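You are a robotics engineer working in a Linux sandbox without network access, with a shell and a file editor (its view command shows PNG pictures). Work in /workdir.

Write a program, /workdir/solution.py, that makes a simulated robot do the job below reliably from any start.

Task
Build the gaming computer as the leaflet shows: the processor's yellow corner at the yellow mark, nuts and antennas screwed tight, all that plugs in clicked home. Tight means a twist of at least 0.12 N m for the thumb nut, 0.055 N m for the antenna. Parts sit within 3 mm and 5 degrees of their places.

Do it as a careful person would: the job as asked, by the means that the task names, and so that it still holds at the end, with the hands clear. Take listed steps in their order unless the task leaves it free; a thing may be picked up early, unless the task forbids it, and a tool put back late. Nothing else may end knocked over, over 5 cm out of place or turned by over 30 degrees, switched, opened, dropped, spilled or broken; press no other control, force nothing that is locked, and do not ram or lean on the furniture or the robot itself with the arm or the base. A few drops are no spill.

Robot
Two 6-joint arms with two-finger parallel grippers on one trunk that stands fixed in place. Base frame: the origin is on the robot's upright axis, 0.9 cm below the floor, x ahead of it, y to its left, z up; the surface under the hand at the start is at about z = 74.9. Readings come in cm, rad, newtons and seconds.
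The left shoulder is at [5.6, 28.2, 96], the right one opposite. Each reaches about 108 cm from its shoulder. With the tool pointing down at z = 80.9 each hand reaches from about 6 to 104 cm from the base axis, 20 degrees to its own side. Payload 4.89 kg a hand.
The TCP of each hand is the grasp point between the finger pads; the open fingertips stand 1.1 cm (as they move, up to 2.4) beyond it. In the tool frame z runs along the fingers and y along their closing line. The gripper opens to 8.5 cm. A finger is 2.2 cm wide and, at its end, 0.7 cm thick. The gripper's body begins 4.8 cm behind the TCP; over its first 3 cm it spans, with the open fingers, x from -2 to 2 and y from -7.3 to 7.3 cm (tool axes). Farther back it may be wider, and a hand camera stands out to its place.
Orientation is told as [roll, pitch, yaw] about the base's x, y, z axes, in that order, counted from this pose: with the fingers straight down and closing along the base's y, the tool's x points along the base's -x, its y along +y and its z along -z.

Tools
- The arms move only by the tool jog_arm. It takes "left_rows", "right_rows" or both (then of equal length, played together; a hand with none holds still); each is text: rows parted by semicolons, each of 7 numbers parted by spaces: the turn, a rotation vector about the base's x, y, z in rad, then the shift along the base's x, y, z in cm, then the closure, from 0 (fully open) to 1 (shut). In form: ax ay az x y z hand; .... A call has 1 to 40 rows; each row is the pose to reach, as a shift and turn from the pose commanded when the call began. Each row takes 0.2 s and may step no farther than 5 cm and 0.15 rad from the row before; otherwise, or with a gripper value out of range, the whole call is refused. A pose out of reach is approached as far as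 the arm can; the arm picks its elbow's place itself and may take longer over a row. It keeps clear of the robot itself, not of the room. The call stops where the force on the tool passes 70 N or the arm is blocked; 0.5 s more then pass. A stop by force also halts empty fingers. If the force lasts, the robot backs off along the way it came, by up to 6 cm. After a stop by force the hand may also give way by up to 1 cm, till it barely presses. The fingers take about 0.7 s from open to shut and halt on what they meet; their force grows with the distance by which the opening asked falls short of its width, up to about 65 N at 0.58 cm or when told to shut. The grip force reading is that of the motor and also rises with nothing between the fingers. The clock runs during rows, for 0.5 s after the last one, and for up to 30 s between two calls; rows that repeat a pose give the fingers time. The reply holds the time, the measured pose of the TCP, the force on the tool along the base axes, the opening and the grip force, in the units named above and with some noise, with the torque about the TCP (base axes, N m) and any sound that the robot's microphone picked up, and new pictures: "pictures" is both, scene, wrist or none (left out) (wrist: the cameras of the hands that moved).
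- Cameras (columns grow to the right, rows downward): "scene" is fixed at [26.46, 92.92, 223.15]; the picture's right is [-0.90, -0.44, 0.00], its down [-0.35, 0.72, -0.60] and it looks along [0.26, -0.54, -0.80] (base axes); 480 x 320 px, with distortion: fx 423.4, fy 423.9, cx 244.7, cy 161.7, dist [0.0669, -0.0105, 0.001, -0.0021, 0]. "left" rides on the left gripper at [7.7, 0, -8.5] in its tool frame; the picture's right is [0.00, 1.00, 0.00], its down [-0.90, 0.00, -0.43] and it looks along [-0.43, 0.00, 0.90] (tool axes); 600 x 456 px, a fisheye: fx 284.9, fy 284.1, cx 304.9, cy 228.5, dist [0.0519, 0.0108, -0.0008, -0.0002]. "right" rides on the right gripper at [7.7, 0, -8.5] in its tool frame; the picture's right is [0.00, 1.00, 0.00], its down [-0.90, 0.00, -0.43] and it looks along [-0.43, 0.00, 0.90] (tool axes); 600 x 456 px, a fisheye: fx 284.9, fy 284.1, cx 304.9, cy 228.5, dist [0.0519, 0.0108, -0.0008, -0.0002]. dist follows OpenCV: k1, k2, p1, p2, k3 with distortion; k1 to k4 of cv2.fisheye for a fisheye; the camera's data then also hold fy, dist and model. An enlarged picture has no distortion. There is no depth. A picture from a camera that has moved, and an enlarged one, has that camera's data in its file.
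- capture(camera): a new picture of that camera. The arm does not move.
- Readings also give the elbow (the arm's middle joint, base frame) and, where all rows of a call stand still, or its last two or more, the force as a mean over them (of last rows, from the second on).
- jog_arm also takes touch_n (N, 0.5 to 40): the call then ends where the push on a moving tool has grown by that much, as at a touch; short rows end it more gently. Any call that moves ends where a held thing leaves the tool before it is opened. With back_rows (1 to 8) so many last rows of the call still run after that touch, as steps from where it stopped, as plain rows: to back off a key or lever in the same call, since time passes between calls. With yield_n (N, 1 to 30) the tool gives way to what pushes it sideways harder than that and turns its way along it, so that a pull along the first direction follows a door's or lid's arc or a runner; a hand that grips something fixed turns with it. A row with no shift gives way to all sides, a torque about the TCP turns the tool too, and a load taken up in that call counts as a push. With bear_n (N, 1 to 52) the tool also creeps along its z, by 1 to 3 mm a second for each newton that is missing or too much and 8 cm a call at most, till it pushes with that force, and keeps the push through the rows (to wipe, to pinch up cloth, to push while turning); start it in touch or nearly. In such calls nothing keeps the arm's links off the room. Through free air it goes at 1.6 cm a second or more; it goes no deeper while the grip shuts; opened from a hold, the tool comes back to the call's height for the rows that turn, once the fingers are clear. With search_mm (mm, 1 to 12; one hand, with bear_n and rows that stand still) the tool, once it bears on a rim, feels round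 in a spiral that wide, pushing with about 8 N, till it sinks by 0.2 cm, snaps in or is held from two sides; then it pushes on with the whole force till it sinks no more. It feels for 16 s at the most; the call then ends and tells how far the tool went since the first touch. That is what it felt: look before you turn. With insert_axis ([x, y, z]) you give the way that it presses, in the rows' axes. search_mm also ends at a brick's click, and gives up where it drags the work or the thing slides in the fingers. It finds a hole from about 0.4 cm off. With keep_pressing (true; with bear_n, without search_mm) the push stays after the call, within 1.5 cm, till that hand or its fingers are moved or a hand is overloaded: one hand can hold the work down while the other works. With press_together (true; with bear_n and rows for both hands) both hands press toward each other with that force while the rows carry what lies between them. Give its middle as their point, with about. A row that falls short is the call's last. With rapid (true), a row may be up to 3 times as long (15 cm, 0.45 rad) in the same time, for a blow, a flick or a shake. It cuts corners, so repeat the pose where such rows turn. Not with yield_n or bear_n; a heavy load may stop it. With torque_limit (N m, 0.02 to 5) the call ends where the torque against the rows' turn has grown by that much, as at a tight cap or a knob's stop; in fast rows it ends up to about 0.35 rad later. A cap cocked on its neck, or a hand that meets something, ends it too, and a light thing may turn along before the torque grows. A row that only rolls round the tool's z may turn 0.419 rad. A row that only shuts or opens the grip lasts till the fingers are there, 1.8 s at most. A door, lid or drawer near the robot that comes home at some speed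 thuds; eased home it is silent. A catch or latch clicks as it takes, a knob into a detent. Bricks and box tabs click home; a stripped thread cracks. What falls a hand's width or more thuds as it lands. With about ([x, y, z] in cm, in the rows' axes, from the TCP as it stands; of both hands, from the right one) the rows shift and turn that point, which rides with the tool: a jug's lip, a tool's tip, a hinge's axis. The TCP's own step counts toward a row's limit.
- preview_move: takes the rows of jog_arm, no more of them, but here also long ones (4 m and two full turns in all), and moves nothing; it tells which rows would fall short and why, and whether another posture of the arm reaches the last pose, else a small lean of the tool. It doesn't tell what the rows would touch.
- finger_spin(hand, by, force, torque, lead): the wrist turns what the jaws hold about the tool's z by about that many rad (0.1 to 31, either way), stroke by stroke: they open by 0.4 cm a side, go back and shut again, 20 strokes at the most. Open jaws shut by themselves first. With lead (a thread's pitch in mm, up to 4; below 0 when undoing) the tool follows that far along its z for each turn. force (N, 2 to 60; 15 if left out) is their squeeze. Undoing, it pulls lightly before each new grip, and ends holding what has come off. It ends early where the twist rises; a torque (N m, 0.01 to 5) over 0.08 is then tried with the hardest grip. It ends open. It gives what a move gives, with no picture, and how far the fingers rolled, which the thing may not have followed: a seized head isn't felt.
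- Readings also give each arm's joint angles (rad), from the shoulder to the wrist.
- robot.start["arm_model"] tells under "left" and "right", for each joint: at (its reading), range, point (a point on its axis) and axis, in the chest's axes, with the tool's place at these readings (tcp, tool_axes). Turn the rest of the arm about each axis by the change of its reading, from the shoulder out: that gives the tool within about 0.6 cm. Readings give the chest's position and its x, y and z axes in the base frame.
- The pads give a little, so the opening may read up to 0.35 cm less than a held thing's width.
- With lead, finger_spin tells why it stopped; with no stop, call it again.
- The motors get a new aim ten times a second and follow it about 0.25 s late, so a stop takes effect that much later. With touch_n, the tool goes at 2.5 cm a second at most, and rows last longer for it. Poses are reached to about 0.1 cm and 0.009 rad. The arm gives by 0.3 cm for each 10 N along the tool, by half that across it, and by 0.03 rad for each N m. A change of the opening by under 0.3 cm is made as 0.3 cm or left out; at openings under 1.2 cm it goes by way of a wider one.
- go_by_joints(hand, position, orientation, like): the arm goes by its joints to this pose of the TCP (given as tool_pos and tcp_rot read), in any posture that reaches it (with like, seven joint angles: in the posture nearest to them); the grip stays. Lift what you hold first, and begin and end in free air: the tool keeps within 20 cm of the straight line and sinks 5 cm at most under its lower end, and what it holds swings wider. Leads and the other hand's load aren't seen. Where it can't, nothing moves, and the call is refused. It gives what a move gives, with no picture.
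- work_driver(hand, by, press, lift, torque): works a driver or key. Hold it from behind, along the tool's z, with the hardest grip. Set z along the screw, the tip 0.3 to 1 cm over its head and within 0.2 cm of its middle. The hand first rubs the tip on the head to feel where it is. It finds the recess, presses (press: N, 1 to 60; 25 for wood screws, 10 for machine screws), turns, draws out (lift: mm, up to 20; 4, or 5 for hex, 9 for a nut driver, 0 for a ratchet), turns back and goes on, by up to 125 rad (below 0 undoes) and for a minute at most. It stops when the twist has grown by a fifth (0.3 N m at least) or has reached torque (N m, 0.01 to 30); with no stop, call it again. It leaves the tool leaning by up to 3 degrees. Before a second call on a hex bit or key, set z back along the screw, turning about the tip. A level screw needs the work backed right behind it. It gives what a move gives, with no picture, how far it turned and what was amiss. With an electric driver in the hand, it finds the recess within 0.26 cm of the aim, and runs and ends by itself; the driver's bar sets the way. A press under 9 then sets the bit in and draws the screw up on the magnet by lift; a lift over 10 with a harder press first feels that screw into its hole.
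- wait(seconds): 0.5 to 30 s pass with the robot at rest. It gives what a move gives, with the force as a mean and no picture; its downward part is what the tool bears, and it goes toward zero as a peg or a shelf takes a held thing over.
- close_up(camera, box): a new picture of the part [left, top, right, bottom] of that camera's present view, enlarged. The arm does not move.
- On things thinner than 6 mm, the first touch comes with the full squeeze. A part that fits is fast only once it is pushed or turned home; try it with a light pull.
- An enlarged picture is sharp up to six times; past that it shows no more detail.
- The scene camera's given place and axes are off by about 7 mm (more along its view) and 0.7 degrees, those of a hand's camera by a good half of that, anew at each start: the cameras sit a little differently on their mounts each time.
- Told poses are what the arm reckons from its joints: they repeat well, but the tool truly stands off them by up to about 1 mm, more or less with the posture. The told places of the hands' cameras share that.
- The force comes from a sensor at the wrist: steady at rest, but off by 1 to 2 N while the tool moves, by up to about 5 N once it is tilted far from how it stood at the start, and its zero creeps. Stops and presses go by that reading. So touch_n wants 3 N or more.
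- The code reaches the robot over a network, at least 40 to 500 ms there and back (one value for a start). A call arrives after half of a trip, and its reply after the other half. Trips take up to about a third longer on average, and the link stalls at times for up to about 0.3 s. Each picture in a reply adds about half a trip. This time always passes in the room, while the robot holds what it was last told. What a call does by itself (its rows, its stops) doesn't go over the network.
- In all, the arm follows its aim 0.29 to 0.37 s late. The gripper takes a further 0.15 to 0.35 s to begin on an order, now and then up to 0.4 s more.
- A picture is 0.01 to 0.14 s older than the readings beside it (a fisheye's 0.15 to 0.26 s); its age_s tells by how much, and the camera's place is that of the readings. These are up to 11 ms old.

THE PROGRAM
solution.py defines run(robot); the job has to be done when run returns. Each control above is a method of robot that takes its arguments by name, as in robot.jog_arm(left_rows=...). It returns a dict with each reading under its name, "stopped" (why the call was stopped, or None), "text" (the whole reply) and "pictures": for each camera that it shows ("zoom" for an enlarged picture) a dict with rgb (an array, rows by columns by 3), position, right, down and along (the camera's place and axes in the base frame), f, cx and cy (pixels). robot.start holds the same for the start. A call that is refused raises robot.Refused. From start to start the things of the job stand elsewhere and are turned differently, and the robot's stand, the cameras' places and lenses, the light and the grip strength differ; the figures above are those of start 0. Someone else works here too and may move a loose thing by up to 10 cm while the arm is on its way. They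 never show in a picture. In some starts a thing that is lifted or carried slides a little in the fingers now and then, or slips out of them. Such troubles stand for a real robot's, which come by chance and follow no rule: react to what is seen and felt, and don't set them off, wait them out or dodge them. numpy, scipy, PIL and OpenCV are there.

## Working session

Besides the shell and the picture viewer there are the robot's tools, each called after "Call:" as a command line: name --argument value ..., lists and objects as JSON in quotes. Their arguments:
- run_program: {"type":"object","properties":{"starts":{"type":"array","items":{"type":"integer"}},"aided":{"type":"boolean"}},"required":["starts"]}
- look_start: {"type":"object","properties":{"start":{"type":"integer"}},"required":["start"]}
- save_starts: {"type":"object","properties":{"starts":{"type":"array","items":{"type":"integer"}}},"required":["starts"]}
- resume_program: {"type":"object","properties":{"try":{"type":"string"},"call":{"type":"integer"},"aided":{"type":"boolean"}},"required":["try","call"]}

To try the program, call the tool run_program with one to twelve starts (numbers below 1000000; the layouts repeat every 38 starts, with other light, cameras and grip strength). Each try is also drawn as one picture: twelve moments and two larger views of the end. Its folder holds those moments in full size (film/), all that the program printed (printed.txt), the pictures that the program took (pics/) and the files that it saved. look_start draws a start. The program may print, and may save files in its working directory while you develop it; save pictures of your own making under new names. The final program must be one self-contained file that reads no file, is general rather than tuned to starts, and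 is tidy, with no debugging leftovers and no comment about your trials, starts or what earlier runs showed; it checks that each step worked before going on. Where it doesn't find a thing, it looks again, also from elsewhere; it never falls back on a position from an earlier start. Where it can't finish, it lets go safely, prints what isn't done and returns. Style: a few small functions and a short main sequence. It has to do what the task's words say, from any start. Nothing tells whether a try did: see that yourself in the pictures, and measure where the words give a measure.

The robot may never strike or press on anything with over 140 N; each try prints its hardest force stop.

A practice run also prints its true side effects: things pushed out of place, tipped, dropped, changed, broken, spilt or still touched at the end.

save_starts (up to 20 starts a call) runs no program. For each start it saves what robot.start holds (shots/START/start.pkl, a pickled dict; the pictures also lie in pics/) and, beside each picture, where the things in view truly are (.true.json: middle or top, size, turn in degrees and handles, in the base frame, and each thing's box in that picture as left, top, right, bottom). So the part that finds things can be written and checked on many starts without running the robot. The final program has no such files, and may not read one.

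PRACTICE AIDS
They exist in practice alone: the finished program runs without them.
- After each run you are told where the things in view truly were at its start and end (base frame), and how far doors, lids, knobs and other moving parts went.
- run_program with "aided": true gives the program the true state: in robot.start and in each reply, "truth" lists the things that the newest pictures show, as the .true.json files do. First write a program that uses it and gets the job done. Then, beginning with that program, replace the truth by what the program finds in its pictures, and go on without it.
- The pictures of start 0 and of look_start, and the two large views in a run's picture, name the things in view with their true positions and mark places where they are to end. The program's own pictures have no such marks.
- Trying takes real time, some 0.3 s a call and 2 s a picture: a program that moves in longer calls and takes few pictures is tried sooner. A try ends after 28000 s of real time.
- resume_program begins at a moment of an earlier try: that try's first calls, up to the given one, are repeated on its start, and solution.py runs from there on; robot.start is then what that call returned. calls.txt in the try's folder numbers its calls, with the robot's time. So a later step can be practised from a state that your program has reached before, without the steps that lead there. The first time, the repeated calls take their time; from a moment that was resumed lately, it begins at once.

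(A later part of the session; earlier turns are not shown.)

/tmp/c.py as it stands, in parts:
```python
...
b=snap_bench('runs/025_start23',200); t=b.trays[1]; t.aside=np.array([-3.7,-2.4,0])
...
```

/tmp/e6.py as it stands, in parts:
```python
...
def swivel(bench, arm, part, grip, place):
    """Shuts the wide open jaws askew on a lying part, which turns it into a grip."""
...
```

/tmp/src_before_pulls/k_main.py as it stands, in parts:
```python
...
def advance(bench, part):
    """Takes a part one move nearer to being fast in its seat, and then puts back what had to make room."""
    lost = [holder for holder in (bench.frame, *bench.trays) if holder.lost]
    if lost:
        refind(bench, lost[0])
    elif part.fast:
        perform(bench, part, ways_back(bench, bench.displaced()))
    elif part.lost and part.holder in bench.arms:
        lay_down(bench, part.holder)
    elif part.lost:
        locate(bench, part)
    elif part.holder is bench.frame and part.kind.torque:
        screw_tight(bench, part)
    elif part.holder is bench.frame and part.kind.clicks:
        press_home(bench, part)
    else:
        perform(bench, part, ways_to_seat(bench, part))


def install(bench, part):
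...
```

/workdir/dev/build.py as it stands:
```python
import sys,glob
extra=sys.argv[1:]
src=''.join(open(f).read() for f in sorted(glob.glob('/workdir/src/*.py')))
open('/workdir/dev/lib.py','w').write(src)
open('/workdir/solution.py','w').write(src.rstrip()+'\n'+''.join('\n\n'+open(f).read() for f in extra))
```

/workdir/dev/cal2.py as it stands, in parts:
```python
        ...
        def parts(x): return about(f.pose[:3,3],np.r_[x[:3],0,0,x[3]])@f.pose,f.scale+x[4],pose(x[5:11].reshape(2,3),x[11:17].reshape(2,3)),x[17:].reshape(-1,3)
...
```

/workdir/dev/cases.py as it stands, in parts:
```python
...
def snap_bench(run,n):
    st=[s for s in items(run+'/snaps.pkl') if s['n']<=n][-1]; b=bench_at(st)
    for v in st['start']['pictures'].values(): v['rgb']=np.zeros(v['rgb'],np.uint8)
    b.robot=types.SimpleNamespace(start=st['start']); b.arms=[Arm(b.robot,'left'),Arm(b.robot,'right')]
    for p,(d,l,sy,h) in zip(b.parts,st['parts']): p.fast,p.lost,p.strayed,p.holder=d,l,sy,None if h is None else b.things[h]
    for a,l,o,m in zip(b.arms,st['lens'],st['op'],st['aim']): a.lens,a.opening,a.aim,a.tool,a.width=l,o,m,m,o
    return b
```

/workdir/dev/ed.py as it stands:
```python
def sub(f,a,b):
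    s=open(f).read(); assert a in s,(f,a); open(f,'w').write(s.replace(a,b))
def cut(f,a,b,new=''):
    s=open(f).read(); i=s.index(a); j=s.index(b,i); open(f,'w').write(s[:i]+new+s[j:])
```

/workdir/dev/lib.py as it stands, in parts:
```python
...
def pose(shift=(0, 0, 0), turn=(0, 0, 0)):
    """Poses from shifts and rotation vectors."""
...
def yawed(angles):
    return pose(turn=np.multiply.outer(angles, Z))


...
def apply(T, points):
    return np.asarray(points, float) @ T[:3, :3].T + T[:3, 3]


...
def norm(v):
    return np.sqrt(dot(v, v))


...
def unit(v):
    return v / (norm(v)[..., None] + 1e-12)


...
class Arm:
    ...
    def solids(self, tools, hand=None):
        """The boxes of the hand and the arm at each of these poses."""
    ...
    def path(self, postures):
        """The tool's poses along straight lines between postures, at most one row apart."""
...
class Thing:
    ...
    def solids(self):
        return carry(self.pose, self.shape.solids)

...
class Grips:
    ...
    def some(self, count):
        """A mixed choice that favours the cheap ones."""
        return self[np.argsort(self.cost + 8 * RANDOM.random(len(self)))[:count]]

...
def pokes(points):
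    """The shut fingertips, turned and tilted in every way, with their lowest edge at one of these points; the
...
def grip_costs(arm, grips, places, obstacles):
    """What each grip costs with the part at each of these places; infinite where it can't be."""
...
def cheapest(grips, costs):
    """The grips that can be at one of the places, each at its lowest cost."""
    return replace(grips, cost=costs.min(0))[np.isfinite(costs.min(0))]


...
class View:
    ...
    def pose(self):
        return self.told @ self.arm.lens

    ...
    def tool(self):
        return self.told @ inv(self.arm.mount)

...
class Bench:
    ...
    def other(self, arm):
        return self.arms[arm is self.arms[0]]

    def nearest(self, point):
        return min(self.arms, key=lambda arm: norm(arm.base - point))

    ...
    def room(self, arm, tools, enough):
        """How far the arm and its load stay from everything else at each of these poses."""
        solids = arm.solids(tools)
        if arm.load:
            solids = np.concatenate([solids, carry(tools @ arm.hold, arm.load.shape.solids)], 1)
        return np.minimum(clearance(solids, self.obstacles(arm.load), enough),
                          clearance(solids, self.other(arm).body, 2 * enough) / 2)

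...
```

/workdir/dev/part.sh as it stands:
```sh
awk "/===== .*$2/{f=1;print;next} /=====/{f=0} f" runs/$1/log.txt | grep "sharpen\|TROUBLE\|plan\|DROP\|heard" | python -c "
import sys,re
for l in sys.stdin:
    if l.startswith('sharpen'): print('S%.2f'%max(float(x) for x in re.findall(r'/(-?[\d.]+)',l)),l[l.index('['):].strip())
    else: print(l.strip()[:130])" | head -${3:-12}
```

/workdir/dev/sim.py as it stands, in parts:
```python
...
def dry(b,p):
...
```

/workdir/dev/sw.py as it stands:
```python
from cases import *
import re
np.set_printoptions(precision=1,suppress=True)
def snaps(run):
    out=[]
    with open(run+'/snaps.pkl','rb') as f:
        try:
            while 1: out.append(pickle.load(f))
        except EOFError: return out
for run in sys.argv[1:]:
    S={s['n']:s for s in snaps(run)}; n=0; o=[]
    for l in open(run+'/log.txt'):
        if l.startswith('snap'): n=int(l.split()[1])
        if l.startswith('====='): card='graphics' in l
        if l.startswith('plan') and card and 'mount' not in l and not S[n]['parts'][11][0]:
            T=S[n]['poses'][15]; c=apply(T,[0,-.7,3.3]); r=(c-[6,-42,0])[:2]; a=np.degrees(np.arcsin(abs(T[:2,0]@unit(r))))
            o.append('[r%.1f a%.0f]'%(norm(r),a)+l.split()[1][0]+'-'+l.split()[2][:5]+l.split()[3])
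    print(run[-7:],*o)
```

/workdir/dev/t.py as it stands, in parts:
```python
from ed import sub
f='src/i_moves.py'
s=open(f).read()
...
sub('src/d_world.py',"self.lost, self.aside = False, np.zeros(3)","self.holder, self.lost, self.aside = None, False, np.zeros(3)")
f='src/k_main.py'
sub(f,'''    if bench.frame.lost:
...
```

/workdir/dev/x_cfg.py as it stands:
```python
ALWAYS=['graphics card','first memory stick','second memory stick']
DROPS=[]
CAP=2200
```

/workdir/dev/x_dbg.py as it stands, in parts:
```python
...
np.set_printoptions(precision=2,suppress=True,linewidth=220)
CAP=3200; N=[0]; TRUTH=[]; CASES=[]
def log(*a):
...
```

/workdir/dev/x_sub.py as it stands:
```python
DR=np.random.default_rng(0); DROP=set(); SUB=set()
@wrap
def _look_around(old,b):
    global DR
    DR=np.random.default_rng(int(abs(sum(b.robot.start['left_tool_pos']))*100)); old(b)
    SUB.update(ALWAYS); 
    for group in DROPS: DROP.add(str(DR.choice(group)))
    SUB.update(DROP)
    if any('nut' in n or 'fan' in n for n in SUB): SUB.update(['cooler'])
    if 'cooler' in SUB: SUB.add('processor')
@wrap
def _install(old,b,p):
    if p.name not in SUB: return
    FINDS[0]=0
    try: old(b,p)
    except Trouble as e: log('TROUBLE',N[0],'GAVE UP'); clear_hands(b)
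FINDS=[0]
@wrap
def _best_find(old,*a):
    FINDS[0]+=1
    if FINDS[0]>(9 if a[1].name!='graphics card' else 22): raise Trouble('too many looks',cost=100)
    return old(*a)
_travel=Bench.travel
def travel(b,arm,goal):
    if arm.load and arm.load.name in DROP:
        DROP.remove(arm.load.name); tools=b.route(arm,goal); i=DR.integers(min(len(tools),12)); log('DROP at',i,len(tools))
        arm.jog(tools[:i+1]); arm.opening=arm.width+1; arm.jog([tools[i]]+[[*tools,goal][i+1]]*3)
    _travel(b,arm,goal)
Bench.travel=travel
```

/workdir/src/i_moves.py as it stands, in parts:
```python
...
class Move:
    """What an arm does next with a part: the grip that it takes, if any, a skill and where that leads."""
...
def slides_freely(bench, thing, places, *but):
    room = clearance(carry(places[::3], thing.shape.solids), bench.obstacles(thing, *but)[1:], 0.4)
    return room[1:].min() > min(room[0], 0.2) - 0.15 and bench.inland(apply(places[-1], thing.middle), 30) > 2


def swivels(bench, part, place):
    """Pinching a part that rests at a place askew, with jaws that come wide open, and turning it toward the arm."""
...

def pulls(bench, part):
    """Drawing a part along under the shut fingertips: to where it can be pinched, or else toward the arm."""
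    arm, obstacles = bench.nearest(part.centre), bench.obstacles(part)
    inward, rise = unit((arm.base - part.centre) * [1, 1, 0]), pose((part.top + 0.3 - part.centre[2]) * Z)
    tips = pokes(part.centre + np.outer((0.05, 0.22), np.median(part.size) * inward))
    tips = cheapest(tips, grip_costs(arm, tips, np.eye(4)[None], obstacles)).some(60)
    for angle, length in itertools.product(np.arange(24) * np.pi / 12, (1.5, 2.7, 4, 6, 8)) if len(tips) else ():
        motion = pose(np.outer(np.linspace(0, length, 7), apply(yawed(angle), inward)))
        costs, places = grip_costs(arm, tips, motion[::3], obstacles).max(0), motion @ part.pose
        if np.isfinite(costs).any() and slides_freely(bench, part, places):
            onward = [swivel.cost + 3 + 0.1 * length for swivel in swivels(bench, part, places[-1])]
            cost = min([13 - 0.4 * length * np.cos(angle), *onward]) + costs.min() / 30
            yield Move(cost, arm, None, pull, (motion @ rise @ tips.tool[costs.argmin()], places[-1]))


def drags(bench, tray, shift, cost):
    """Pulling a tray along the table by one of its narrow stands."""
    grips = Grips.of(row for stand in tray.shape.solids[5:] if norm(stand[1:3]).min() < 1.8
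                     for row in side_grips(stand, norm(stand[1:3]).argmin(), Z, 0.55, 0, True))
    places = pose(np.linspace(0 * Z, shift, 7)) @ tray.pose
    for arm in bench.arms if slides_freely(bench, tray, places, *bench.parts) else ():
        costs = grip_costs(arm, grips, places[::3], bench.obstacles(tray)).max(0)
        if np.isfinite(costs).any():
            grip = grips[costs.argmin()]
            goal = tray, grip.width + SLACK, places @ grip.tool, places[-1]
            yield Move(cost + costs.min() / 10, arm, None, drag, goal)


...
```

View /workdir/dev/m.png

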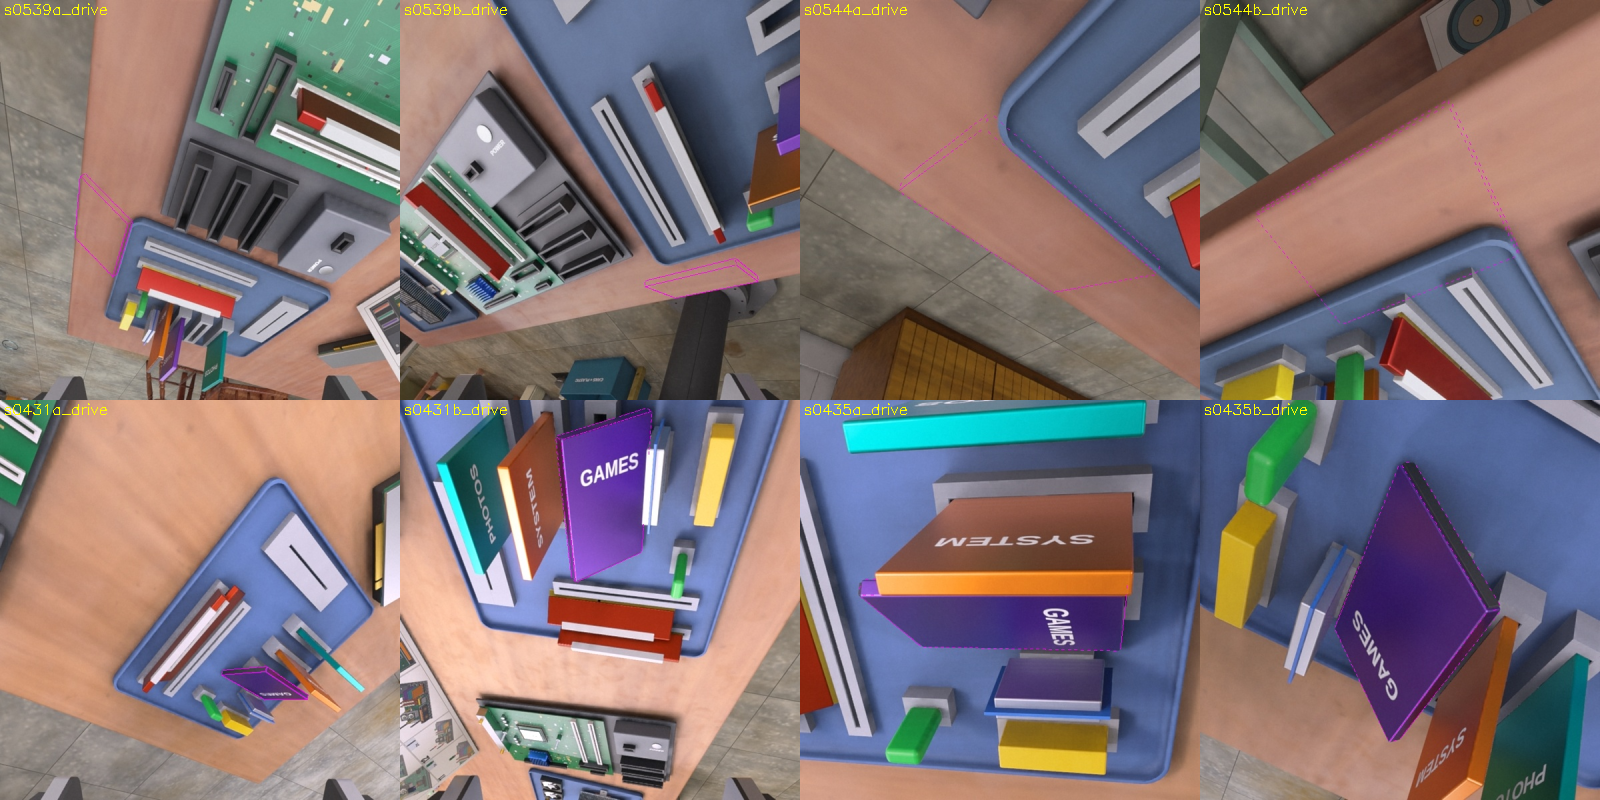

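```bash
cd /workdir && cat > /tmp/e.py <<'E'
import sys,re; sys.path.insert(0,'dev')
from ed import *
f='src/k_main.py'
sub(f,'''    """Takes a part one move nearer to being fast in its seat, and then puts back what had to make room."""
    lost = [holder for holder in (bench.frame, *bench.trays) if holder.lost]
''','''    """Takes a part one move nearer to being fast in its seat, and then puts back what had to make room.

    A fallen part that gives trouble may lean on the others of its step, so these are mounted first."""
    lost = [holder for holder in (bench.frame, *bench.trays) if holder.lost]
    alike = [other for other in bench.parts if other.holder in bench.trays and np.allclose(other.size, part.size)]
''')
sub(f,'''    elif part.lost:
''','''    elif part.setbacks > 2 and not part.holder and alike:
        install(bench, alike[0])
    elif part.lost:
''')
E
python /tmp/e.py; python dev/build.py dev/x_dbg.py dev/x_sub.py dev/x_cfg.py; sed -n 196,221p src/b_shapes.py
```

```text
def drive(colour):
    return Kind(block(0, 0, 7, 0.7, 0, 10, colour, 0.1), ((0, 0, 2.6, 0), (0, 1, 2.6, 1)), 1.82, 1.4, turns=2,
                mistaken=(1, 0, 0), telltales=tuple(dots((0, y, 7.8), 1.8 * X) for y in (-0.36, 0.36)))


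# The leaflet's steps in order: name, kind, tray, place in that tray, seat in the frame or, for a fan, on the cooler.
STEPS = (
    ("processor", PROCESSOR, "left", (-7, -8.8, 1.2), (-7.8, 3.6, 2.3)),
    ("cooler", COOLER, "left", (4.5, -4.5, 0.4), (-7.8, 3.6, 2.8)),
    ("first thumb nut", NUT, "left", (-4.5, -3, 0.4), (-12.8, 3.6, 3.4)),
    ("second thumb nut", NUT, "left", (-9, -3, 0.4), (-2.8, 3.6, 3.4)),
    ("first fan", FAN, "left", (8, 8, 0.4), (0, 2.75, 3.15)),
    ("second fan", FAN, "left", (1.2, 8, 0.4), (0, -2.75, 3.15)),
    ("heat sink", HEAT_SINK, "left", (-6.8, 3.5, 0.4), (-8.5, -5, 2.25)),
    ("first memory stick", MEMORY, "right", (-9.2, -4, 0.45), (0.8, 2.6, 2)),
    ("second memory stick", MEMORY, "right", (-5.2, -4, 0.45), (3.6, 2.6, 2)),
    ("power module", POWER_MODULE, "right", (6.5, -10, 0.45), (2.2, -5.8, 2)),
    ("sound card", SOUND_CARD, "right", (6.5, -6.2, 0.45), (2.6, -8.7, 2)),
    ("graphics card", GRAPHICS_CARD, "right", (-2, 10.4, 0.45), (-8.3, -8.2, 2)),
    ("purple drive", drive("purple"), "right", (6, -2.2, 0.4), (11.6, -1.4, 1.8)),
    ("orange drive", drive("orange"), "right", (6, 1.4, 0.4), (11.6, -8.2, 1.8)),
    ("teal drive", drive("teal"), "right", (6, 5, 0.4), (11.6, -4.8, 1.8)),
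    ("flash key", FLASH_KEY, "right", (-0.5, -9, 0.45), (9.8, 6.2, 3.6)),
    ("first antenna", ANTENNA, "left", (-4.5, 10, 0.4), (-15, 8.5, 3.6)),
    ("second antenna", ANTENNA, "left", (-9, 10, 0.4), (-15, -2, 3.6)))
```

Call:
run_program --starts '[6,82,86,93,80,57,61,39,45,60]' --aided true

```text
start 6: the program ran to its end; ended at 907 s after 225 calls; force stops 0; side effects: none; picture: runs/026_start6/film.png
truly, at the start (base frame, cm): computer frame middle [87.7, 15.9, 75.6], turned -155.0 degrees; processor middle [72.6, 50.5, 74.8], turned -80.0 degrees; cooler middle [78.3, 40.5, 75.5], turned -80.0 degrees; thumb nut middle [77.6, 53.2, 75.9], turned -80.0 degrees; cooler fan middle [89.4, 45.5, 74.5], turned -80.0 degrees; antenna middle [89.7, 55.3, 77.9], turned -80.0 degrees; thumb nut middle [78.3, 49.1, 75.9], turned -80.0 degrees; cooler fan middle [90.5, 39.2, 74.5], turned -80.0 degrees; antenna middle [90.4, 51.1, 77.9], turned -80.0 degrees; small heat sink middle [84.0, 52.2, 74.5], turned -80.0 degrees; memory stick middle [88.4, -10.3, 75.7], turned -74.0 degrees; memory stick middle [89.4, -13.9, 75.7], turned -74.0 degrees; power module middle [86.9, -26.0, 75.5], turned -74.0 degrees; sound card middle [90.4, -25.1, 76.2], turned -74.0 degrees; graphics card middle [106.8, -7.6, 75.2], turned -77.0 degrees; purple drive middle [93.9, -23.6, 78.5], turned -74.0 degrees
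truly, at the end (base frame, cm): computer frame middle [87.5, 15.7, 75.6], turned -155.0 degrees; processor middle [72.6, 50.5, 74.8], turned -80.0 degrees; cooler middle [78.3, 40.5, 75.5], turned -80.0 degrees; thumb nut middle [77.6, 53.2, 75.9], turned -80.0 degrees; cooler fan middle [89.4, 45.5, 74.5], turned -80.0 degrees; antenna middle [89.7, 55.3, 77.9], turned -80.0 degrees; thumb nut middle [78.3, 49.1, 75.9], turned -80.0 degrees; cooler fan middle [90.5, 39.2, 74.5], turned -80.0 degrees; antenna middle [90.4, 51.1, 77.9], turned -80.0 degrees; small heat sink middle [84.0, 52.2, 74.5], turned -80.0 degrees; memory stick middle [87.9, 13.1, 77.2], turned -155.0 degrees; memory stick middle [85.5, 12.0, 77.2], turned -155.0 degrees; power module middle [80.6, -31.7, 75.5], turned -72.0 degrees; sound card middle [84.0, -30.6, 76.2], turned -72.0 degrees; graphics card middle [107.3, -7.6, 74.6], turned -76.0 degrees; purple drive middle [87.4, -29.1, 78.5], turned -73.0 degrees
Trying the graphics card again: no way to move it was found
Trying the graphics card again: no way to move it was found
Trying the graphics card again: no way to move it was found
Trying the graphics card again: no way to move it was found
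Trying the graphics card again: no way to move it was found
Trying the graphics card again: no way to move it was found
Trying the graphics card again: no way to move it was found
Trying the graphics card again: no way to move it was found
Trying the graphics card again: no way to move it was found
Trying the graphics card again: no way to move it was found
Trying the graphics card again: no way to move it was found
Trying the graphics card again: no way to move it was found
Trying the graphics card again: no way to move it was found
The computer is built, but a tray is not back in its place.

start 82: the program ran to its end; ended at 680 s after 213 calls; force stops 0; side effects: none; picture: runs/026_start82/film.png
truly, at the start (base frame, cm): computer frame middle [87.7, 15.9, 75.6], turned -155.0 degrees; processor middle [72.6, 50.5, 74.8], turned -80.0 degrees; cooler middle [78.3, 40.5, 75.5], turned -80.0 degrees; thumb nut middle [77.6, 53.2, 75.9], turned -80.0 degrees; cooler fan middle [89.4, 45.5, 74.5], turned -80.0 degrees; antenna middle [89.7, 55.3, 77.9], turned -80.0 degrees; thumb nut middle [78.3, 49.1, 75.9], turned -80.0 degrees; cooler fan middle [90.5, 39.2, 74.5], turned -80.0 degrees; antenna middle [90.4, 51.1, 77.9], turned -80.0 degrees; small heat sink middle [84.0, 52.2, 74.5], turned -80.0 degrees; memory stick middle [88.4, -10.3, 75.7], turned -74.0 degrees; memory stick middle [89.4, -13.9, 75.7], turned -74.0 degrees; power module middle [86.9, -26.0, 75.5], turned -74.0 degrees; sound card middle [90.4, -25.1, 76.2], turned -74.0 degrees; graphics card middle [107.0, -7.7, 75.2], turned -74.0 degrees; purple drive middle [93.9, -23.6, 78.5], turned -74.0 degrees
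truly, at the end (base frame, cm): computer frame middle [87.7, 15.9, 75.6], turned -155.0 degrees; processor middle [72.6, 50.5, 74.8], turned -80.0 degrees; cooler middle [78.3, 40.5, 75.5], turned -80.0 degrees; thumb nut middle [77.6, 53.2, 75.9], turned -80.0 degrees; cooler fan middle [89.4, 45.5, 74.5], turned -80.0 degrees; antenna middle [89.7, 55.3, 77.9], turned -80.0 degrees; thumb nut middle [78.3, 49.1, 75.9], turned -80.0 degrees; cooler fan middle [90.5, 39.2, 74.5], turned -80.0 degrees; antenna middle [90.4, 51.1, 77.9], turned -80.0 degrees; small heat sink middle [84.0, 52.2, 74.5], turned -80.0 degrees; memory stick middle [88.0, 13.4, 77.2], turned -155.0 degrees; memory stick middle [85.6, 12.3, 77.2], turned -155.0 degrees; power module middle [86.8, -26.2, 75.5], turned -75.0 degrees; sound card middle [90.2, -25.2, 76.2], turned -75.0 degrees; graphics card middle [91.2, 26.8, 78.5], turned -155.0 degrees; purple drive middle [93.7, -23.8, 78.5], turned -75.0 degrees
The computer is built.

start 86: the program ran to its end; ended at 564 s after 198 calls; force stops 0; side effects: none; picture: runs/026_start86/film.png
truly, at the start (base frame, cm): computer frame middle [77.0, 5.5, 77.4], turned -74.0 degrees; processor middle [61.7, 43.4, 76.5], turned -79.0 degrees; cooler middle [68.2, 32.7, 77.2], turned -79.0 degrees; thumb nut middle [67.1, 46.6, 77.7], turned -79.0 degrees; cooler fan middle [80.2, 38.5, 76.2], turned -79.0 degrees; antenna middle [80.2, 49.1, 79.9], turned -79.0 degrees; thumb nut middle [68.0, 42.1, 77.7], turned -79.0 degrees; cooler fan middle [81.5, 31.6, 76.2], turned -79.0 degrees; antenna middle [81.1, 44.6, 79.9], turned -79.0 degrees; small heat sink middle [74.1, 45.6, 76.2], turned -79.0 degrees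; memory stick middle [79.4, -17.8, 77.5], turned -78.0 degrees; memory stick middle [80.3, -21.8, 77.5], turned -78.0 degrees; power module middle [76.6, -34.8, 77.2], turned -78.0 degrees; sound card middle [80.4, -34.0, 78.0], turned -78.0 degrees; graphics card middle [106.3, -23.2, 76.2], turned 96.0 degrees; purple drive middle [84.4, -32.7, 80.5], turned -78.0 degrees
truly, at the end (base frame, cm): computer frame middle [76.9, 5.4, 77.4], turned -74.0 degrees; processor middle [61.7, 43.4, 76.5], turned -79.0 degrees; cooler middle [68.2, 32.7, 77.2], turned -79.0 degrees; thumb nut middle [67.1, 46.6, 77.7], turned -79.0 degrees; cooler fan middle [80.2, 38.5, 76.2], turned -79.0 degrees; antenna middle [80.2, 49.1, 79.9], turned -79.0 degrees; thumb nut middle [68.0, 42.1, 77.7], turned -79.0 degrees; cooler fan middle [81.5, 31.6, 76.2], turned -79.0 degrees; antenna middle [81.1, 44.6, 79.9], turned -79.0 degrees; small heat sink middle [74.1, 45.6, 76.2], turned -79.0 degrees; memory stick middle [79.7, 5.4, 79.1], turned -74.0 degrees; memory stick middle [80.5, 2.6, 79.0], turned -74.0 degrees; power module middle [76.5, -34.9, 77.2], turned -78.0 degrees; sound card middle [80.3, -34.1, 78.0], turned -78.0 degrees; graphics card middle [65.8, 11.2, 80.5], turned -74.0 degrees; purple drive middle [84.3, -32.7, 80.5], turned -78.0 degrees
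Trying the graphics card again: it does not go into its seat
The computer is built.

start 93: the program ran to its end; ended at 833 s after 242 calls; force stops 0; side effects: none; picture: runs/026_start93/film.png
truly, at the start (base frame, cm): computer frame middle [81.6, 6.9, 75.4], turned -158.0 degrees; processor middle [64.3, 39.9, 74.6], turned -77.0 degrees; cooler middle [70.7, 30.3, 75.3], turned -77.0 degrees; thumb nut middle [69.2, 42.9, 75.7], turned -77.0 degrees; cooler fan middle [81.4, 35.9, 74.3], turned -77.0 degrees; antenna middle [81.1, 45.7, 77.7], turned -77.0 degrees; thumb nut middle [70.2, 38.8, 75.7], turned -77.0 degrees; cooler fan middle [82.9, 29.7, 74.3], turned -77.0 degrees; antenna middle [82.0, 41.5, 77.7], turned -77.0 degrees; small heat sink middle [75.6, 42.3, 74.3], turned -77.0 degrees; memory stick middle [83.5, -21.2, 75.5], turned -73.0 degrees; memory stick middle [84.7, -24.8, 75.5], turned -73.0 degrees; power module middle [82.6, -37.0, 75.3], turned -73.0 degrees; sound card middle [86.0, -35.9, 76.0], turned -73.0 degrees; graphics card middle [108.5, -27.9, 74.4], turned 84.0 degrees; purple drive middle [89.4, -34.4, 78.3], turned -73.0 degrees
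truly, at the end (base frame, cm): computer frame middle [81.6, 6.9, 75.4], turned -158.0 degrees; processor middle [64.3, 39.9, 74.6], turned -77.0 degrees; cooler middle [70.7, 30.3, 75.3], turned -77.0 degrees; thumb nut middle [69.2, 42.9, 75.7], turned -77.0 degrees; cooler fan middle [81.4, 35.9, 74.3], turned -77.0 degrees; antenna middle [81.1, 45.7, 77.7], turned -77.0 degrees; thumb nut middle [70.2, 38.8, 75.7], turned -77.0 degrees; cooler fan middle [82.9, 29.7, 74.3], turned -77.0 degrees; antenna middle [82.0, 41.5, 77.7], turned -77.0 degrees; small heat sink middle [75.6, 42.3, 74.3], turned -77.0 degrees; memory stick middle [81.9, 4.4, 77.0], turned -158.0 degrees; memory stick middle [79.4, 3.4, 77.0], turned -158.0 degrees; power module middle [82.5, -36.9, 75.3], turned -73.0 degrees; sound card middle [85.9, -35.9, 76.0], turned -73.0 degrees; graphics card middle [85.7, 17.6, 78.3], turned -158.0 degrees; purple drive middle [89.3, -34.3, 78.3], turned -73.0 degrees
Trying the graphics card again: the fingers met something on the way to it
The computer is built.

start 80: the program ran to its end; ended at 591 s after 185 calls; force stops 0; side effects: none; picture: runs/026_start80/film.png
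truly, at the start (base frame, cm): computer frame middle [80.8, 4.0, 75.6], turned 5.0 degrees; processor middle [69.7, 40.4, 74.8], turned -86.0 degrees; cooler middle [74.5, 29.8, 75.5], turned -86.0 degrees; thumb nut middle [75.1, 42.7, 75.9], turned -86.0 degrees; cooler fan middle [86.1, 33.7, 74.5], turned -86.0 degrees; antenna middle [87.4, 43.5, 77.9], turned -86.0 degrees; thumb nut middle [75.3, 38.4, 75.9], turned -86.0 degrees; cooler fan middle [86.6, 27.3, 74.5], turned -86.0 degrees; antenna middle [87.7, 39.3, 77.9], turned -86.0 degrees; small heat sink middle [81.4, 41.0, 74.5], turned -86.0 degrees; memory stick middle [86.1, -17.8, 75.7], turned -90.0 degrees; memory stick middle [86.2, -21.6, 75.7], turned -90.0 degrees; power module middle [80.5, -32.7, 75.5], turned -90.0 degrees; sound card middle [84.1, -32.7, 76.2], turned -90.0 degrees; graphics card middle [107.9, -30.7, 74.5], turned 80.0 degrees; purple drive middle [87.9, -32.2, 78.5], turned -90.0 degrees
truly, at the end (base frame, cm): computer frame middle [80.8, 4.0, 75.6], turned 6.0 degrees; processor middle [69.7, 40.4, 74.8], turned -86.0 degrees; cooler middle [74.5, 29.8, 75.5], turned -86.0 degrees; thumb nut middle [75.1, 42.7, 75.9], turned -86.0 degrees; cooler fan middle [86.1, 33.7, 74.5], turned -86.0 degrees; antenna middle [87.4, 43.5, 77.9], turned -86.0 degrees; thumb nut middle [75.3, 38.4, 75.9], turned -86.0 degrees; cooler fan middle [86.6, 27.3, 74.5], turned -86.0 degrees; antenna middle [87.7, 39.3, 77.9], turned -86.0 degrees; small heat sink middle [81.4, 41.0, 74.5], turned -86.0 degrees; memory stick middle [81.3, 6.5, 77.2], turned 6.0 degrees; memory stick middle [84.0, 6.8, 77.2], turned 6.0 degrees; power module middle [80.1, -32.6, 75.5], turned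 -91.0 degrees; sound card middle [83.7, -32.7, 76.2], turned -91.0 degrees; graphics card middle [73.7, -5.2, 78.6], turned 6.0 degrees; purple drive middle [87.5, -32.2, 78.5], turned -91.0 degrees
The computer is built.

start 57: the program ran to its end; ended at 532 s after 174 calls; force stops 0; side effects: none; picture: runs/026_start57/film.png
truly, at the start (base frame, cm): computer frame middle [82.1, 9.8, 76.4], turned 24.0 degrees; processor middle [68.9, 46.1, 75.6], turned -87.0 degrees; cooler middle [73.5, 35.7, 76.2], turned -87.0 degrees; thumb nut middle [74.2, 48.3, 76.7], turned -87.0 degrees; cooler fan middle [85.0, 39.4, 75.3], turned -87.0 degrees; antenna middle [86.3, 49.1, 78.7], turned -87.0 degrees; thumb nut middle [74.4, 44.1, 76.7], turned -87.0 degrees; cooler fan middle [85.4, 33.1, 75.3], turned -87.0 degrees; antenna middle [86.5, 44.9, 78.7], turned -87.0 degrees; small heat sink middle [80.4, 46.6, 75.3], turned -87.0 degrees; memory stick middle [81.8, -11.7, 76.5], turned -82.0 degrees; memory stick middle [82.4, -15.4, 76.5], turned -82.0 degrees; power module middle [78.4, -27.0, 76.2], turned -82.0 degrees; sound card middle [81.9, -26.5, 77.0], turned -82.0 degrees; graphics card middle [104.7, -20.0, 75.3], turned 87.0 degrees; purple drive middle [85.5, -25.5, 79.3], turned -82.0 degrees
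truly, at the end (base frame, cm): computer frame middle [82.1, 9.8, 76.4], turned 24.0 degrees; processor middle [68.9, 46.1, 75.6], turned -87.0 degrees; cooler middle [73.5, 35.7, 76.2], turned -87.0 degrees; thumb nut middle [74.2, 48.3, 76.7], turned -87.0 degrees; cooler fan middle [85.0, 39.4, 75.3], turned -87.0 degrees; antenna middle [86.3, 49.1, 78.7], turned -87.0 degrees; thumb nut middle [74.4, 44.1, 76.7], turned -87.0 degrees; cooler fan middle [85.4, 33.1, 75.3], turned -87.0 degrees; antenna middle [86.5, 44.9, 78.7], turned -87.0 degrees; small heat sink middle [80.4, 46.6, 75.3], turned -87.0 degrees; memory stick middle [81.8, 12.3, 77.9], turned 24.0 degrees; memory stick middle [84.1, 13.4, 77.9], turned 24.0 degrees; power module middle [78.2, -27.0, 76.2], turned -82.0 degrees; sound card middle [81.7, -26.5, 77.0], turned -82.0 degrees; graphics card middle [78.4, -1.0, 79.3], turned 24.0 degrees; purple drive middle [85.4, -25.5, 79.3], turned -82.0 degrees
The computer is built.

start 61: the program ran to its end; ended at 483 s after 168 calls; force stops 0; side effects: none; picture: runs/026_start61/film.png
truly, at the start (base frame, cm): computer frame middle [78.5, 2.5, 77.2], turned 90.0 degrees; processor middle [67.1, 41.9, 76.3], turned -87.0 degrees; cooler middle [71.7, 31.0, 77.0], turned -87.0 degrees; thumb nut middle [72.6, 44.1, 77.5], turned -87.0 degrees; cooler fan middle [83.6, 34.7, 76.1], turned -87.0 degrees; antenna middle [85.1, 44.6, 79.5], turned -87.0 degrees; thumb nut middle [72.8, 39.8, 77.5], turned -87.0 degrees; cooler fan middle [83.9, 28.2, 76.1], turned -87.0 degrees; antenna middle [85.3, 40.3, 79.5], turned -87.0 degrees; small heat sink middle [79.0, 42.2, 76.1], turned -87.0 degrees; memory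 stick middle [82.2, -20.1, 77.3], turned -79.0 degrees; memory stick middle [82.9, -23.9, 77.3], turned -79.0 degrees; power module middle [79.4, -36.1, 77.0], turned -79.0 degrees; sound card middle [83.0, -35.4, 77.8], turned -79.0 degrees; graphics card middle [103.0, -17.9, 76.1], turned 113.0 degrees; purple drive middle [86.7, -34.1, 80.2], turned -79.0 degrees
truly, at the end (base frame, cm): computer frame middle [78.5, 2.5, 77.2], turned 90.0 degrees; processor middle [67.1, 41.9, 76.3], turned -87.0 degrees; cooler middle [71.7, 31.0, 77.0], turned -87.0 degrees; thumb nut middle [72.6, 44.1, 77.5], turned -87.0 degrees; cooler fan middle [83.6, 34.7, 76.1], turned -87.0 degrees; antenna middle [85.1, 44.6, 79.5], turned -87.0 degrees; thumb nut middle [72.8, 39.8, 77.5], turned -87.0 degrees; cooler fan middle [83.9, 28.2, 76.1], turned -87.0 degrees; antenna middle [85.3, 40.3, 79.5], turned -87.0 degrees; small heat sink middle [79.0, 42.2, 76.1], turned -87.0 degrees; memory stick middle [76.0, 3.2, 78.8], turned 90.0 degrees; memory stick middle [76.0, 5.9, 78.8], turned 90.0 degrees; power module middle [79.3, -36.1, 77.0], turned -79.0 degrees; sound card middle [82.8, -35.4, 77.8], turned -79.0 degrees; graphics card middle [87.1, -5.5, 80.2], turned 90.0 degrees; purple drive middle [86.5, -34.1, 80.2], turned -79.0 degrees
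The computer is built.

start 39: the program ran to its end; ended at 552 s after 184 calls; force stops 0; side effects: none; picture: runs/026_start39/film.png
truly, at the start (base frame, cm): computer frame middle [84.4, 2.6, 76.6], turned -77.0 degrees; processor middle [70.9, 39.2, 75.8], turned -81.0 degrees; cooler middle [76.7, 28.7, 76.5], turned -81.0 degrees; thumb nut middle [76.2, 42.0, 76.9], turned -81.0 degrees; cooler fan middle [88.3, 33.8, 75.5], turned -81.0 degrees; antenna middle [88.8, 44.0, 79.0], turned -81.0 degrees; thumb nut middle [76.9, 37.7, 76.9], turned -81.0 degrees; cooler fan middle [89.4, 27.2, 75.5], turned -81.0 degrees; antenna middle [89.4, 39.6, 79.0], turned -81.0 degrees; small heat sink middle [82.8, 40.9, 75.5], turned -81.0 degrees; memory stick middle [84.4, -21.0, 76.7], turned -82.0 degrees; memory stick middle [84.9, -24.8, 76.7], turned -82.0 degrees; power module middle [80.6, -37.0, 76.5], turned -82.0 degrees; sound card middle [84.3, -36.5, 77.2], turned -82.0 degrees; graphics card middle [102.0, -25.6, 76.7], turned -82.0 degrees; purple drive middle [88.1, -35.5, 79.6], turned -82.0 degrees
truly, at the end (base frame, cm): computer frame middle [84.4, 2.6, 76.6], turned -77.0 degrees; processor middle [70.9, 39.2, 75.8], turned -81.0 degrees; cooler middle [76.7, 28.7, 76.5], turned -81.0 degrees; thumb nut middle [76.2, 42.0, 76.9], turned -81.0 degrees; cooler fan middle [88.3, 33.8, 75.5], turned -81.0 degrees; antenna middle [88.8, 44.0, 79.0], turned -81.0 degrees; thumb nut middle [76.9, 37.7, 76.9], turned -81.0 degrees; cooler fan middle [89.4, 27.2, 75.5], turned -81.0 degrees; antenna middle [89.4, 39.6, 79.0], turned -81.0 degrees; small heat sink middle [82.8, 40.9, 75.5], turned -81.0 degrees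; memory stick middle [87.1, 2.4, 78.2], turned -77.0 degrees; memory stick middle [87.7, -0.2, 78.2], turned -77.0 degrees; power module middle [80.4, -37.1, 76.5], turned -82.0 degrees; sound card middle [84.0, -36.6, 77.2], turned -82.0 degrees; graphics card middle [74.1, 8.5, 79.7], turned -77.0 degrees; purple drive middle [87.8, -35.6, 79.6], turned -82.0 degrees
The computer is built.

start 45: the program ran to its end; ended at 595 s after 203 calls; force stops 0; side effects: none; picture: runs/026_start45/film.png
truly, at the start (base frame, cm): computer frame middle [74.7, 20.0, 75.5], turned 134.0 degrees; processor middle [62.0, 59.8, 74.6], turned -86.0 degrees; cooler middle [67.0, 48.6, 75.3], turned -86.0 degrees; thumb nut middle [67.7, 62.2, 75.8], turned -86.0 degrees; cooler fan middle [79.3, 52.7, 74.3], turned -86.0 degrees; antenna middle [80.7, 63.0, 77.9], turned -86.0 degrees; thumb nut middle [68.0, 57.7, 75.8], turned -86.0 degrees; cooler fan middle [79.7, 45.9, 74.3], turned -86.0 degrees; antenna middle [80.9, 58.5, 77.9], turned -86.0 degrees; small heat sink middle [74.3, 60.4, 74.3], turned -86.0 degrees; memory stick middle [77.2, -2.8, 75.6], turned -80.0 degrees; memory stick middle [77.8, -6.8, 75.6], turned -80.0 degrees; power module middle [74.0, -19.4, 75.3], turned -80.0 degrees; sound card middle [77.7, -18.7, 76.1], turned -80.0 degrees; graphics card middle [101.7, -12.1, 74.3], turned -83.0 degrees; purple drive middle [81.6, -17.5, 78.6], turned -80.0 degrees
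truly, at the end (base frame, cm): computer frame middle [74.7, 20.0, 75.5], turned 134.0 degrees; processor middle [62.0, 59.8, 74.6], turned -86.0 degrees; cooler middle [67.0, 48.6, 75.3], turned -86.0 degrees; thumb nut middle [67.7, 62.2, 75.8], turned -86.0 degrees; cooler fan middle [79.3, 52.7, 74.3], turned -86.0 degrees; antenna middle [80.7, 63.0, 77.9], turned -86.0 degrees; thumb nut middle [68.0, 57.7, 75.8], turned -86.0 degrees; cooler fan middle [79.7, 45.9, 74.3], turned -86.0 degrees; antenna middle [80.9, 58.5, 77.9], turned -86.0 degrees; small heat sink middle [74.3, 60.4, 74.3], turned -86.0 degrees; memory stick middle [72.2, 18.8, 77.1], turned 134.0 degrees; memory stick middle [70.3, 20.8, 77.1], turned 134.0 degrees; power module middle [73.7, -19.4, 75.3], turned -80.0 degrees; sound card middle [77.5, -18.7, 76.1], turned -80.0 degrees; graphics card middle [86.9, 20.2, 78.6], turned 134.0 degrees; purple drive middle [81.3, -17.5, 78.6], turned -80.0 degrees
The computer is built.

start 60: the program ran to its end; ended at 1031 s after 250 calls; force stops 0; side effects: none; picture: runs/026_start60/film.png
truly, at the start (base frame, cm): computer frame middle [76.6, 8.9, 77.0], turned -70.0 degrees; processor middle [63.3, 44.8, 76.1], turned -76.0 degrees; cooler middle [70.0, 35.0, 76.8], turned -76.0 degrees; thumb nut middle [68.3, 48.0, 77.2], turned -76.0 degrees; cooler fan middle [80.9, 41.0, 75.8], turned -76.0 degrees; antenna middle [80.4, 51.0, 79.3], turned -76.0 degrees; thumb nut middle [69.3, 43.8, 77.2], turned -76.0 degrees; cooler fan middle [82.5, 34.7, 75.8], turned -76.0 degrees; antenna middle [81.4, 46.8, 79.3], turned -76.0 degrees; small heat sink middle [74.8, 47.4, 75.8], turned -76.0 degrees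; memory stick middle [81.2, -15.7, 77.0], turned -64.0 degrees; memory stick middle [82.8, -19.2, 77.0], turned -64.0 degrees; power module middle [82.6, -31.8, 76.8], turned -64.0 degrees; sound card middle [85.8, -30.2, 77.6], turned -64.0 degrees; graphics card middle [104.8, -11.7, 75.9], turned -49.0 degrees; purple drive middle [89.1, -28.1, 79.9], turned -64.0 degrees
truly, at the end (base frame, cm): computer frame middle [76.6, 8.8, 77.0], turned -70.0 degrees; processor middle [63.3, 44.8, 76.1], turned -76.0 degrees; cooler middle [70.0, 35.0, 76.8], turned -76.0 degrees; thumb nut middle [68.3, 48.0, 77.2], turned -76.0 degrees; cooler fan middle [80.9, 41.0, 75.8], turned -76.0 degrees; antenna middle [80.4, 51.0, 79.3], turned -76.0 degrees; thumb nut middle [69.3, 43.8, 77.2], turned -76.0 degrees; cooler fan middle [82.5, 34.7, 75.8], turned -76.0 degrees; antenna middle [81.4, 46.8, 79.3], turned -76.0 degrees; small heat sink middle [74.8, 47.4, 75.8], turned -76.0 degrees; memory stick middle [79.2, 9.0, 78.5], turned -70.0 degrees; memory stick middle [80.1, 6.4, 78.5], turned -70.0 degrees; power module middle [75.9, -37.3, 76.8], turned -62.0 degrees; sound card middle [79.2, -35.6, 77.6], turned -62.0 degrees; graphics card middle [107.1, -7.9, 75.9], turned -48.0 degrees; purple drive middle [82.4, -33.4, 79.9], turned -62.0 degrees
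Trying the graphics card again: the graphics card is not where it was
Trying the graphics card again: no way to move it was found
Trying the graphics card again: no way to move it was found
Trying the graphics card again: no way to move it was found
Trying the graphics card again: no way to move it was found
Trying the graphics card again: no way to move it was found
Trying the graphics card again: no way to move it was found
Trying the graphics card again: no way to move it was found
Trying the graphics card again: no way to move it was found
Trying the graphics card again: no way to move it was found
Trying the graphics card again: no way to move it was found
Trying the graphics card again: no way to move it was found
Trying the graphics card again: no way to move it was found
The computer is built, but a tray is not back in its place.
```

```bash
cd /workdir && python dev/sw.py runs/026_start*; for r in runs/026_start*; do grep -h -A2 "touch_n=3 " $r/log.txt | grep -v "^--" | awk '{printf "%s ", $0; if (NR%3==0) print ""}' | python -c "
import sys,re
for l in sys.stdin:
    P=re.findall(r'(\[[^\]]*\]) F (\[[^\]]*\])',l); print('$r'[-2:],l.split()[0],*[p[0].split()[2]+p[1] for p in P])"; done; sh dev/part.sh 026_start60 graphics 14; grep -c leant runs/026*/log.txt | tr '\n' ' '
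```

```text
start39 [r97.4 a2]r-drag11.0 [r93.2 a1]r-pull6.9 [r92.0 a4]r-hand_7.7
start45 [r100.4 a10]l-drag11.5 [r100.4 a10]r-pull6.1 [r97.5 a15]l-shove2.9 [r99.3 a1]l-hand_11.4 [r99.3 a1]r-hand_4.1
start57 [r101.2 a16]r-drag11.0 [r101.2 a16]r-pull6.9 [r97.4 a28]r-hand_7.1
_start6 [r106.4 a6]r-drag11.0 [r106.9 a5]r-drag11.0
start60 [r103.2 a24]r-pull6.7 [r101.9 a21]l-hand_6.7 [r106.6 a23]r-drag11.0 [r106.6 a23]r-drag11.0
start61 [r100.0 a9]r-drag11.0 [r100.0 a9]r-pull7.4 [r95.8 a6]l-hand_7.6
start80 [r102.6 a17]r-drag11.0 [r102.5 a17]r-pull7.7 [r98.7 a17]r-shove4.1 [r99.4 a47]r-hand_6.9
start82 [r106.5 a3]r-drag11.0 [r107.1 a3]r-pull10.0 [r105.3 a7]l-shove5.9 [r107.1 a4]l-hand_12.4 [r107.1 a4]r-hand_4.0
start86 [r101.9 a5]r-drag11.0 [r101.8 a5]r-pull10.3 [r95.1 a16]r-hand_8.0
start93 [r103.6 a14]r-drag11.0 [r103.5 a14]r-pull9.7 [r100.3 a13]r-shove9.6 [r100.3 a13]r-pull9.8 [r100.7 a17]r-shove5.9 [r102.6 a29]r-pull6.2 [r100.6 a31]r-hand_7.2
39 118 80.61][.5 -.5 1.1] 80.59][-.4 -.3 7.2] 80.56][1.8 -2.8 6.4]
45 110 78.21][1.2 .6 .9] 78.2][-.2 .2 6.5] 78.21][2. -3.4 6.8]
57 113 79.01][-.7 1.3 .6] 79.][-2.3 1.2 5.3] 79.01][-.5 .5 5.]
60 91 79.58][-2.4 -.4 .8] 79.55][-3.5 -1. 5.5] 79.56][-.1 -3.7 5.1]
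61 110 79.87][-.8 -.9 .6] 79.86][-1.9 -1. 6.1] 79.87][1.7 -2. 7.4]
80 108 78.26][1. -.8 -.2] 78.24][-.7 -.7 5.] 78.25][3.6 -.4 5.3]
82 120 78.1][1.4 -4.2 2.2] 78.08][-.8 -4.8 8.7] 78.09][2.7 -5.3 6.7]
86 112 80.06][-1.9 -1.2 .1] 80.06][-3.5 -1.4 5.1] 80.02][-1. -2.5 5.1]
93 110 77.98][2. -2.2 -.4] 77.98][.6 -2.5 4.5] 78.01][3.2 -3.5 3.1]
93 150 78.06][.9 -.9 .2] 78.04][-1.3 -1.4 7.1] 78.03][-.5 -4.6 9.]
93 185 78.06][1.4 -2.8 -.2] 78.04][-.4 -2.7 6.7] 78.06][3. -4.6 5.3]
S0.94 [104.77 -11.75 75.86] up [.01 1. 0.] TRUE [.03 .05 .04] tilt 90
S0.98 [104.71 -11.7 75.92] up [-0. 1. -0.] TRUE [.09 -0. -.02] tilt 90
plan right pull 6.7
S0.96 [101.69 -6.78 75.86] up [.01 1. -0.] TRUE [.01 -.02 .04] tilt 90
S1.06 [101.65 -6.74 75.89] up [0. 1. 0.] TRUE [.05 -.06 .01] tilt 90
plan left hand_over 6.7 z [.61 -.79 0.] w 5.71
TROUBLE 112 graphics card the graphics card is not where it was
S1.02 [107.02 -7.95 75.94] up [-0. 1. -0.] TRUE [.08 .05 -.04] tilt 90
S1.06 [107.03 -7.91 75.89] up [-0. 1. 0.] TRUE [.07 .01 .01] tilt 90
plan right drag 11.0
S1.05 [107.05 -7.88 75.89] up [0. 1. 0.] TRUE [.05 -.02 .01] tilt 90
plan right drag 11.0
S0.97 [107.05 -7.94 75.94] up [0. 1. 0.] TRUE [.05 .04 -.04] tilt 90
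S0.97 [107.03 -7.89 75.89] up [0. 1. -0.] TRUE [.07 -.01 .01] tilt 90
runs/026_start39/log.txt:0 runs/026_start45/log.txt:0 runs/026_start57/log.txt:0 runs/026_start6/log.txt:0 runs/026_start60/log.txt:0 runs/026_start61/log.txt:0 runs/026_start80/log.txt:0 runs/026_start82/log.txt:0 runs/026_start86/log.txt:0 runs/026_start93/log.txt:0 
```

```bash
cd /workdir && cat > /tmp/e.py <<'E'
import sys,re; sys.path.insert(0,'dev')
from ed import *
f='src/i_moves.py'
cut(f,'def pulls(','def drags','''def fingertips_on(bench, arm, part, inward):
    """Ways to set the shut fingertips just over a part: best near its middle, with room for the arm to sink."""
    middle, axes, halves = part.solids[0, 0], unit(part.solids[0, 1:]), np.maximum(norm(part.solids[0, 1:]) - 1, 0)
    points = middle + np.clip(np.outer((0.3, 1.3, 30), axes @ inward), -halves, halves) @ axes
    tips = pokes(points * [1, 1, 0] + (part.top + 0.3) * Z)
    on_top, sunk = grip_costs(arm, tips, pose([-0.3 * Z, -1.5 * Z]), bench.obstacles(part))
    return cheapest(tips, on_top[None] + 12 * np.isinf(sunk)).some(60)


def pulls(bench, part):
    """Drawing a part along under the fingertips: to where it can be pinched, or else toward the arm."""
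    arm, obstacles = bench.nearest(part.centre), bench.obstacles(part)
    inward = unit((arm.base - part.centre) * [1, 1, 0])
    tips = fingertips_on(bench, arm, part, inward)
    for angle, length in itertools.product(np.arange(24) * np.pi / 12, (1.5, 2.7, 4, 6, 8)) if len(tips) else ():
        motion = pose(np.outer(np.linspace(0, length, 7), apply(yawed(angle), inward)))
        costs, places = grip_costs(arm, tips, pose(-0.3 * Z) @ motion[::3], obstacles).max(0), motion @ part.pose
        if np.isfinite(costs).any() and slides_freely(bench, part, places):
            onward = [swivel.cost + 3 + 0.1 * length for swivel in swivels(bench, part, places[-1])]
            cost = min([13 - 0.4 * length * np.cos(angle), *onward]) + costs.min() / 30
            yield Move(cost, arm, None, pull, (motion @ tips.tool[costs.argmin()], places[-1]))


''')
E
python /tmp/e.py; python dev/build.py dev/x_dbg.py; cat > dev/dry.py <<'E'
from sim import *
from cases import snap_bench
np.set_printoptions(precision=1,suppress=True,linewidth=200)
for arg in sys.argv[1:]:
    run,n,i=arg.split(':'); b=snap_bench('runs/'+run,int(n)); p=b.parts[int(i)]; b0=snap_bench('runs/'+run,30)
    for t,t0 in zip(b.trays,b0.trays): t.aside=(t.pose-t0.pose)[:3,3]
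    for q in b.parts[:int(i)]: q.pose,q.holder=q.home,b.frame
    p.holder=None
    print(arg,p.centre,dry(b,p),flush=True)
E
(python dev/dry.py 026_start6:300:11 &  python dev/dry.py 026_start60:300:11; wait)
```

```text
026_start60:300:11 [107.   -7.9  75.9] R(6)P0/7 Lh7R8
026_start6:300:11 [107.3  -7.6  74.7] R(11)P0/7 R(10)P0/5 L(6)s28/0 Lh12Rh4L0
```

```bash
cd /workdir && ls runs | grep -E "^0(1[5-9]|2[0-3])" | tr '\n' ' ' | sed 's/_start/:/g'; python dev/build.py dev/x_dbg.py; sed -i 's/^CAP=3200/CAP=4000/' dev/x_dbg.py; python dev/build.py dev/x_dbg.py
```

```text
015:2 015:38 015:5 015:9 016:0 016:1 016:18 016:19 016:3 016:5 017:0 017:5 018:0 018:1 018:18 018:19 018:3 018:5 019:0 019:13 019:14 019:17 019:18 019:2 019:21 019:22 019:23 019:24 019:5 019:9 020:0 020:14 020:17 020:18 020:21 020:22 020:23 020:24 020:25 020:5 020:7 020:9 021:1 021:10 021:11 021:12 021:15 021:16 021:19 021:20 021:3 021:4 021:7 021:8 022:10 022:11 022:14 022:15 022:17 022:2 022:20 022:22 022:4 022:5 022:6 022:7 023:0 023:10 023:13 023:17 023:18 023:21 023:23 023:24 023:6 023:9 
```

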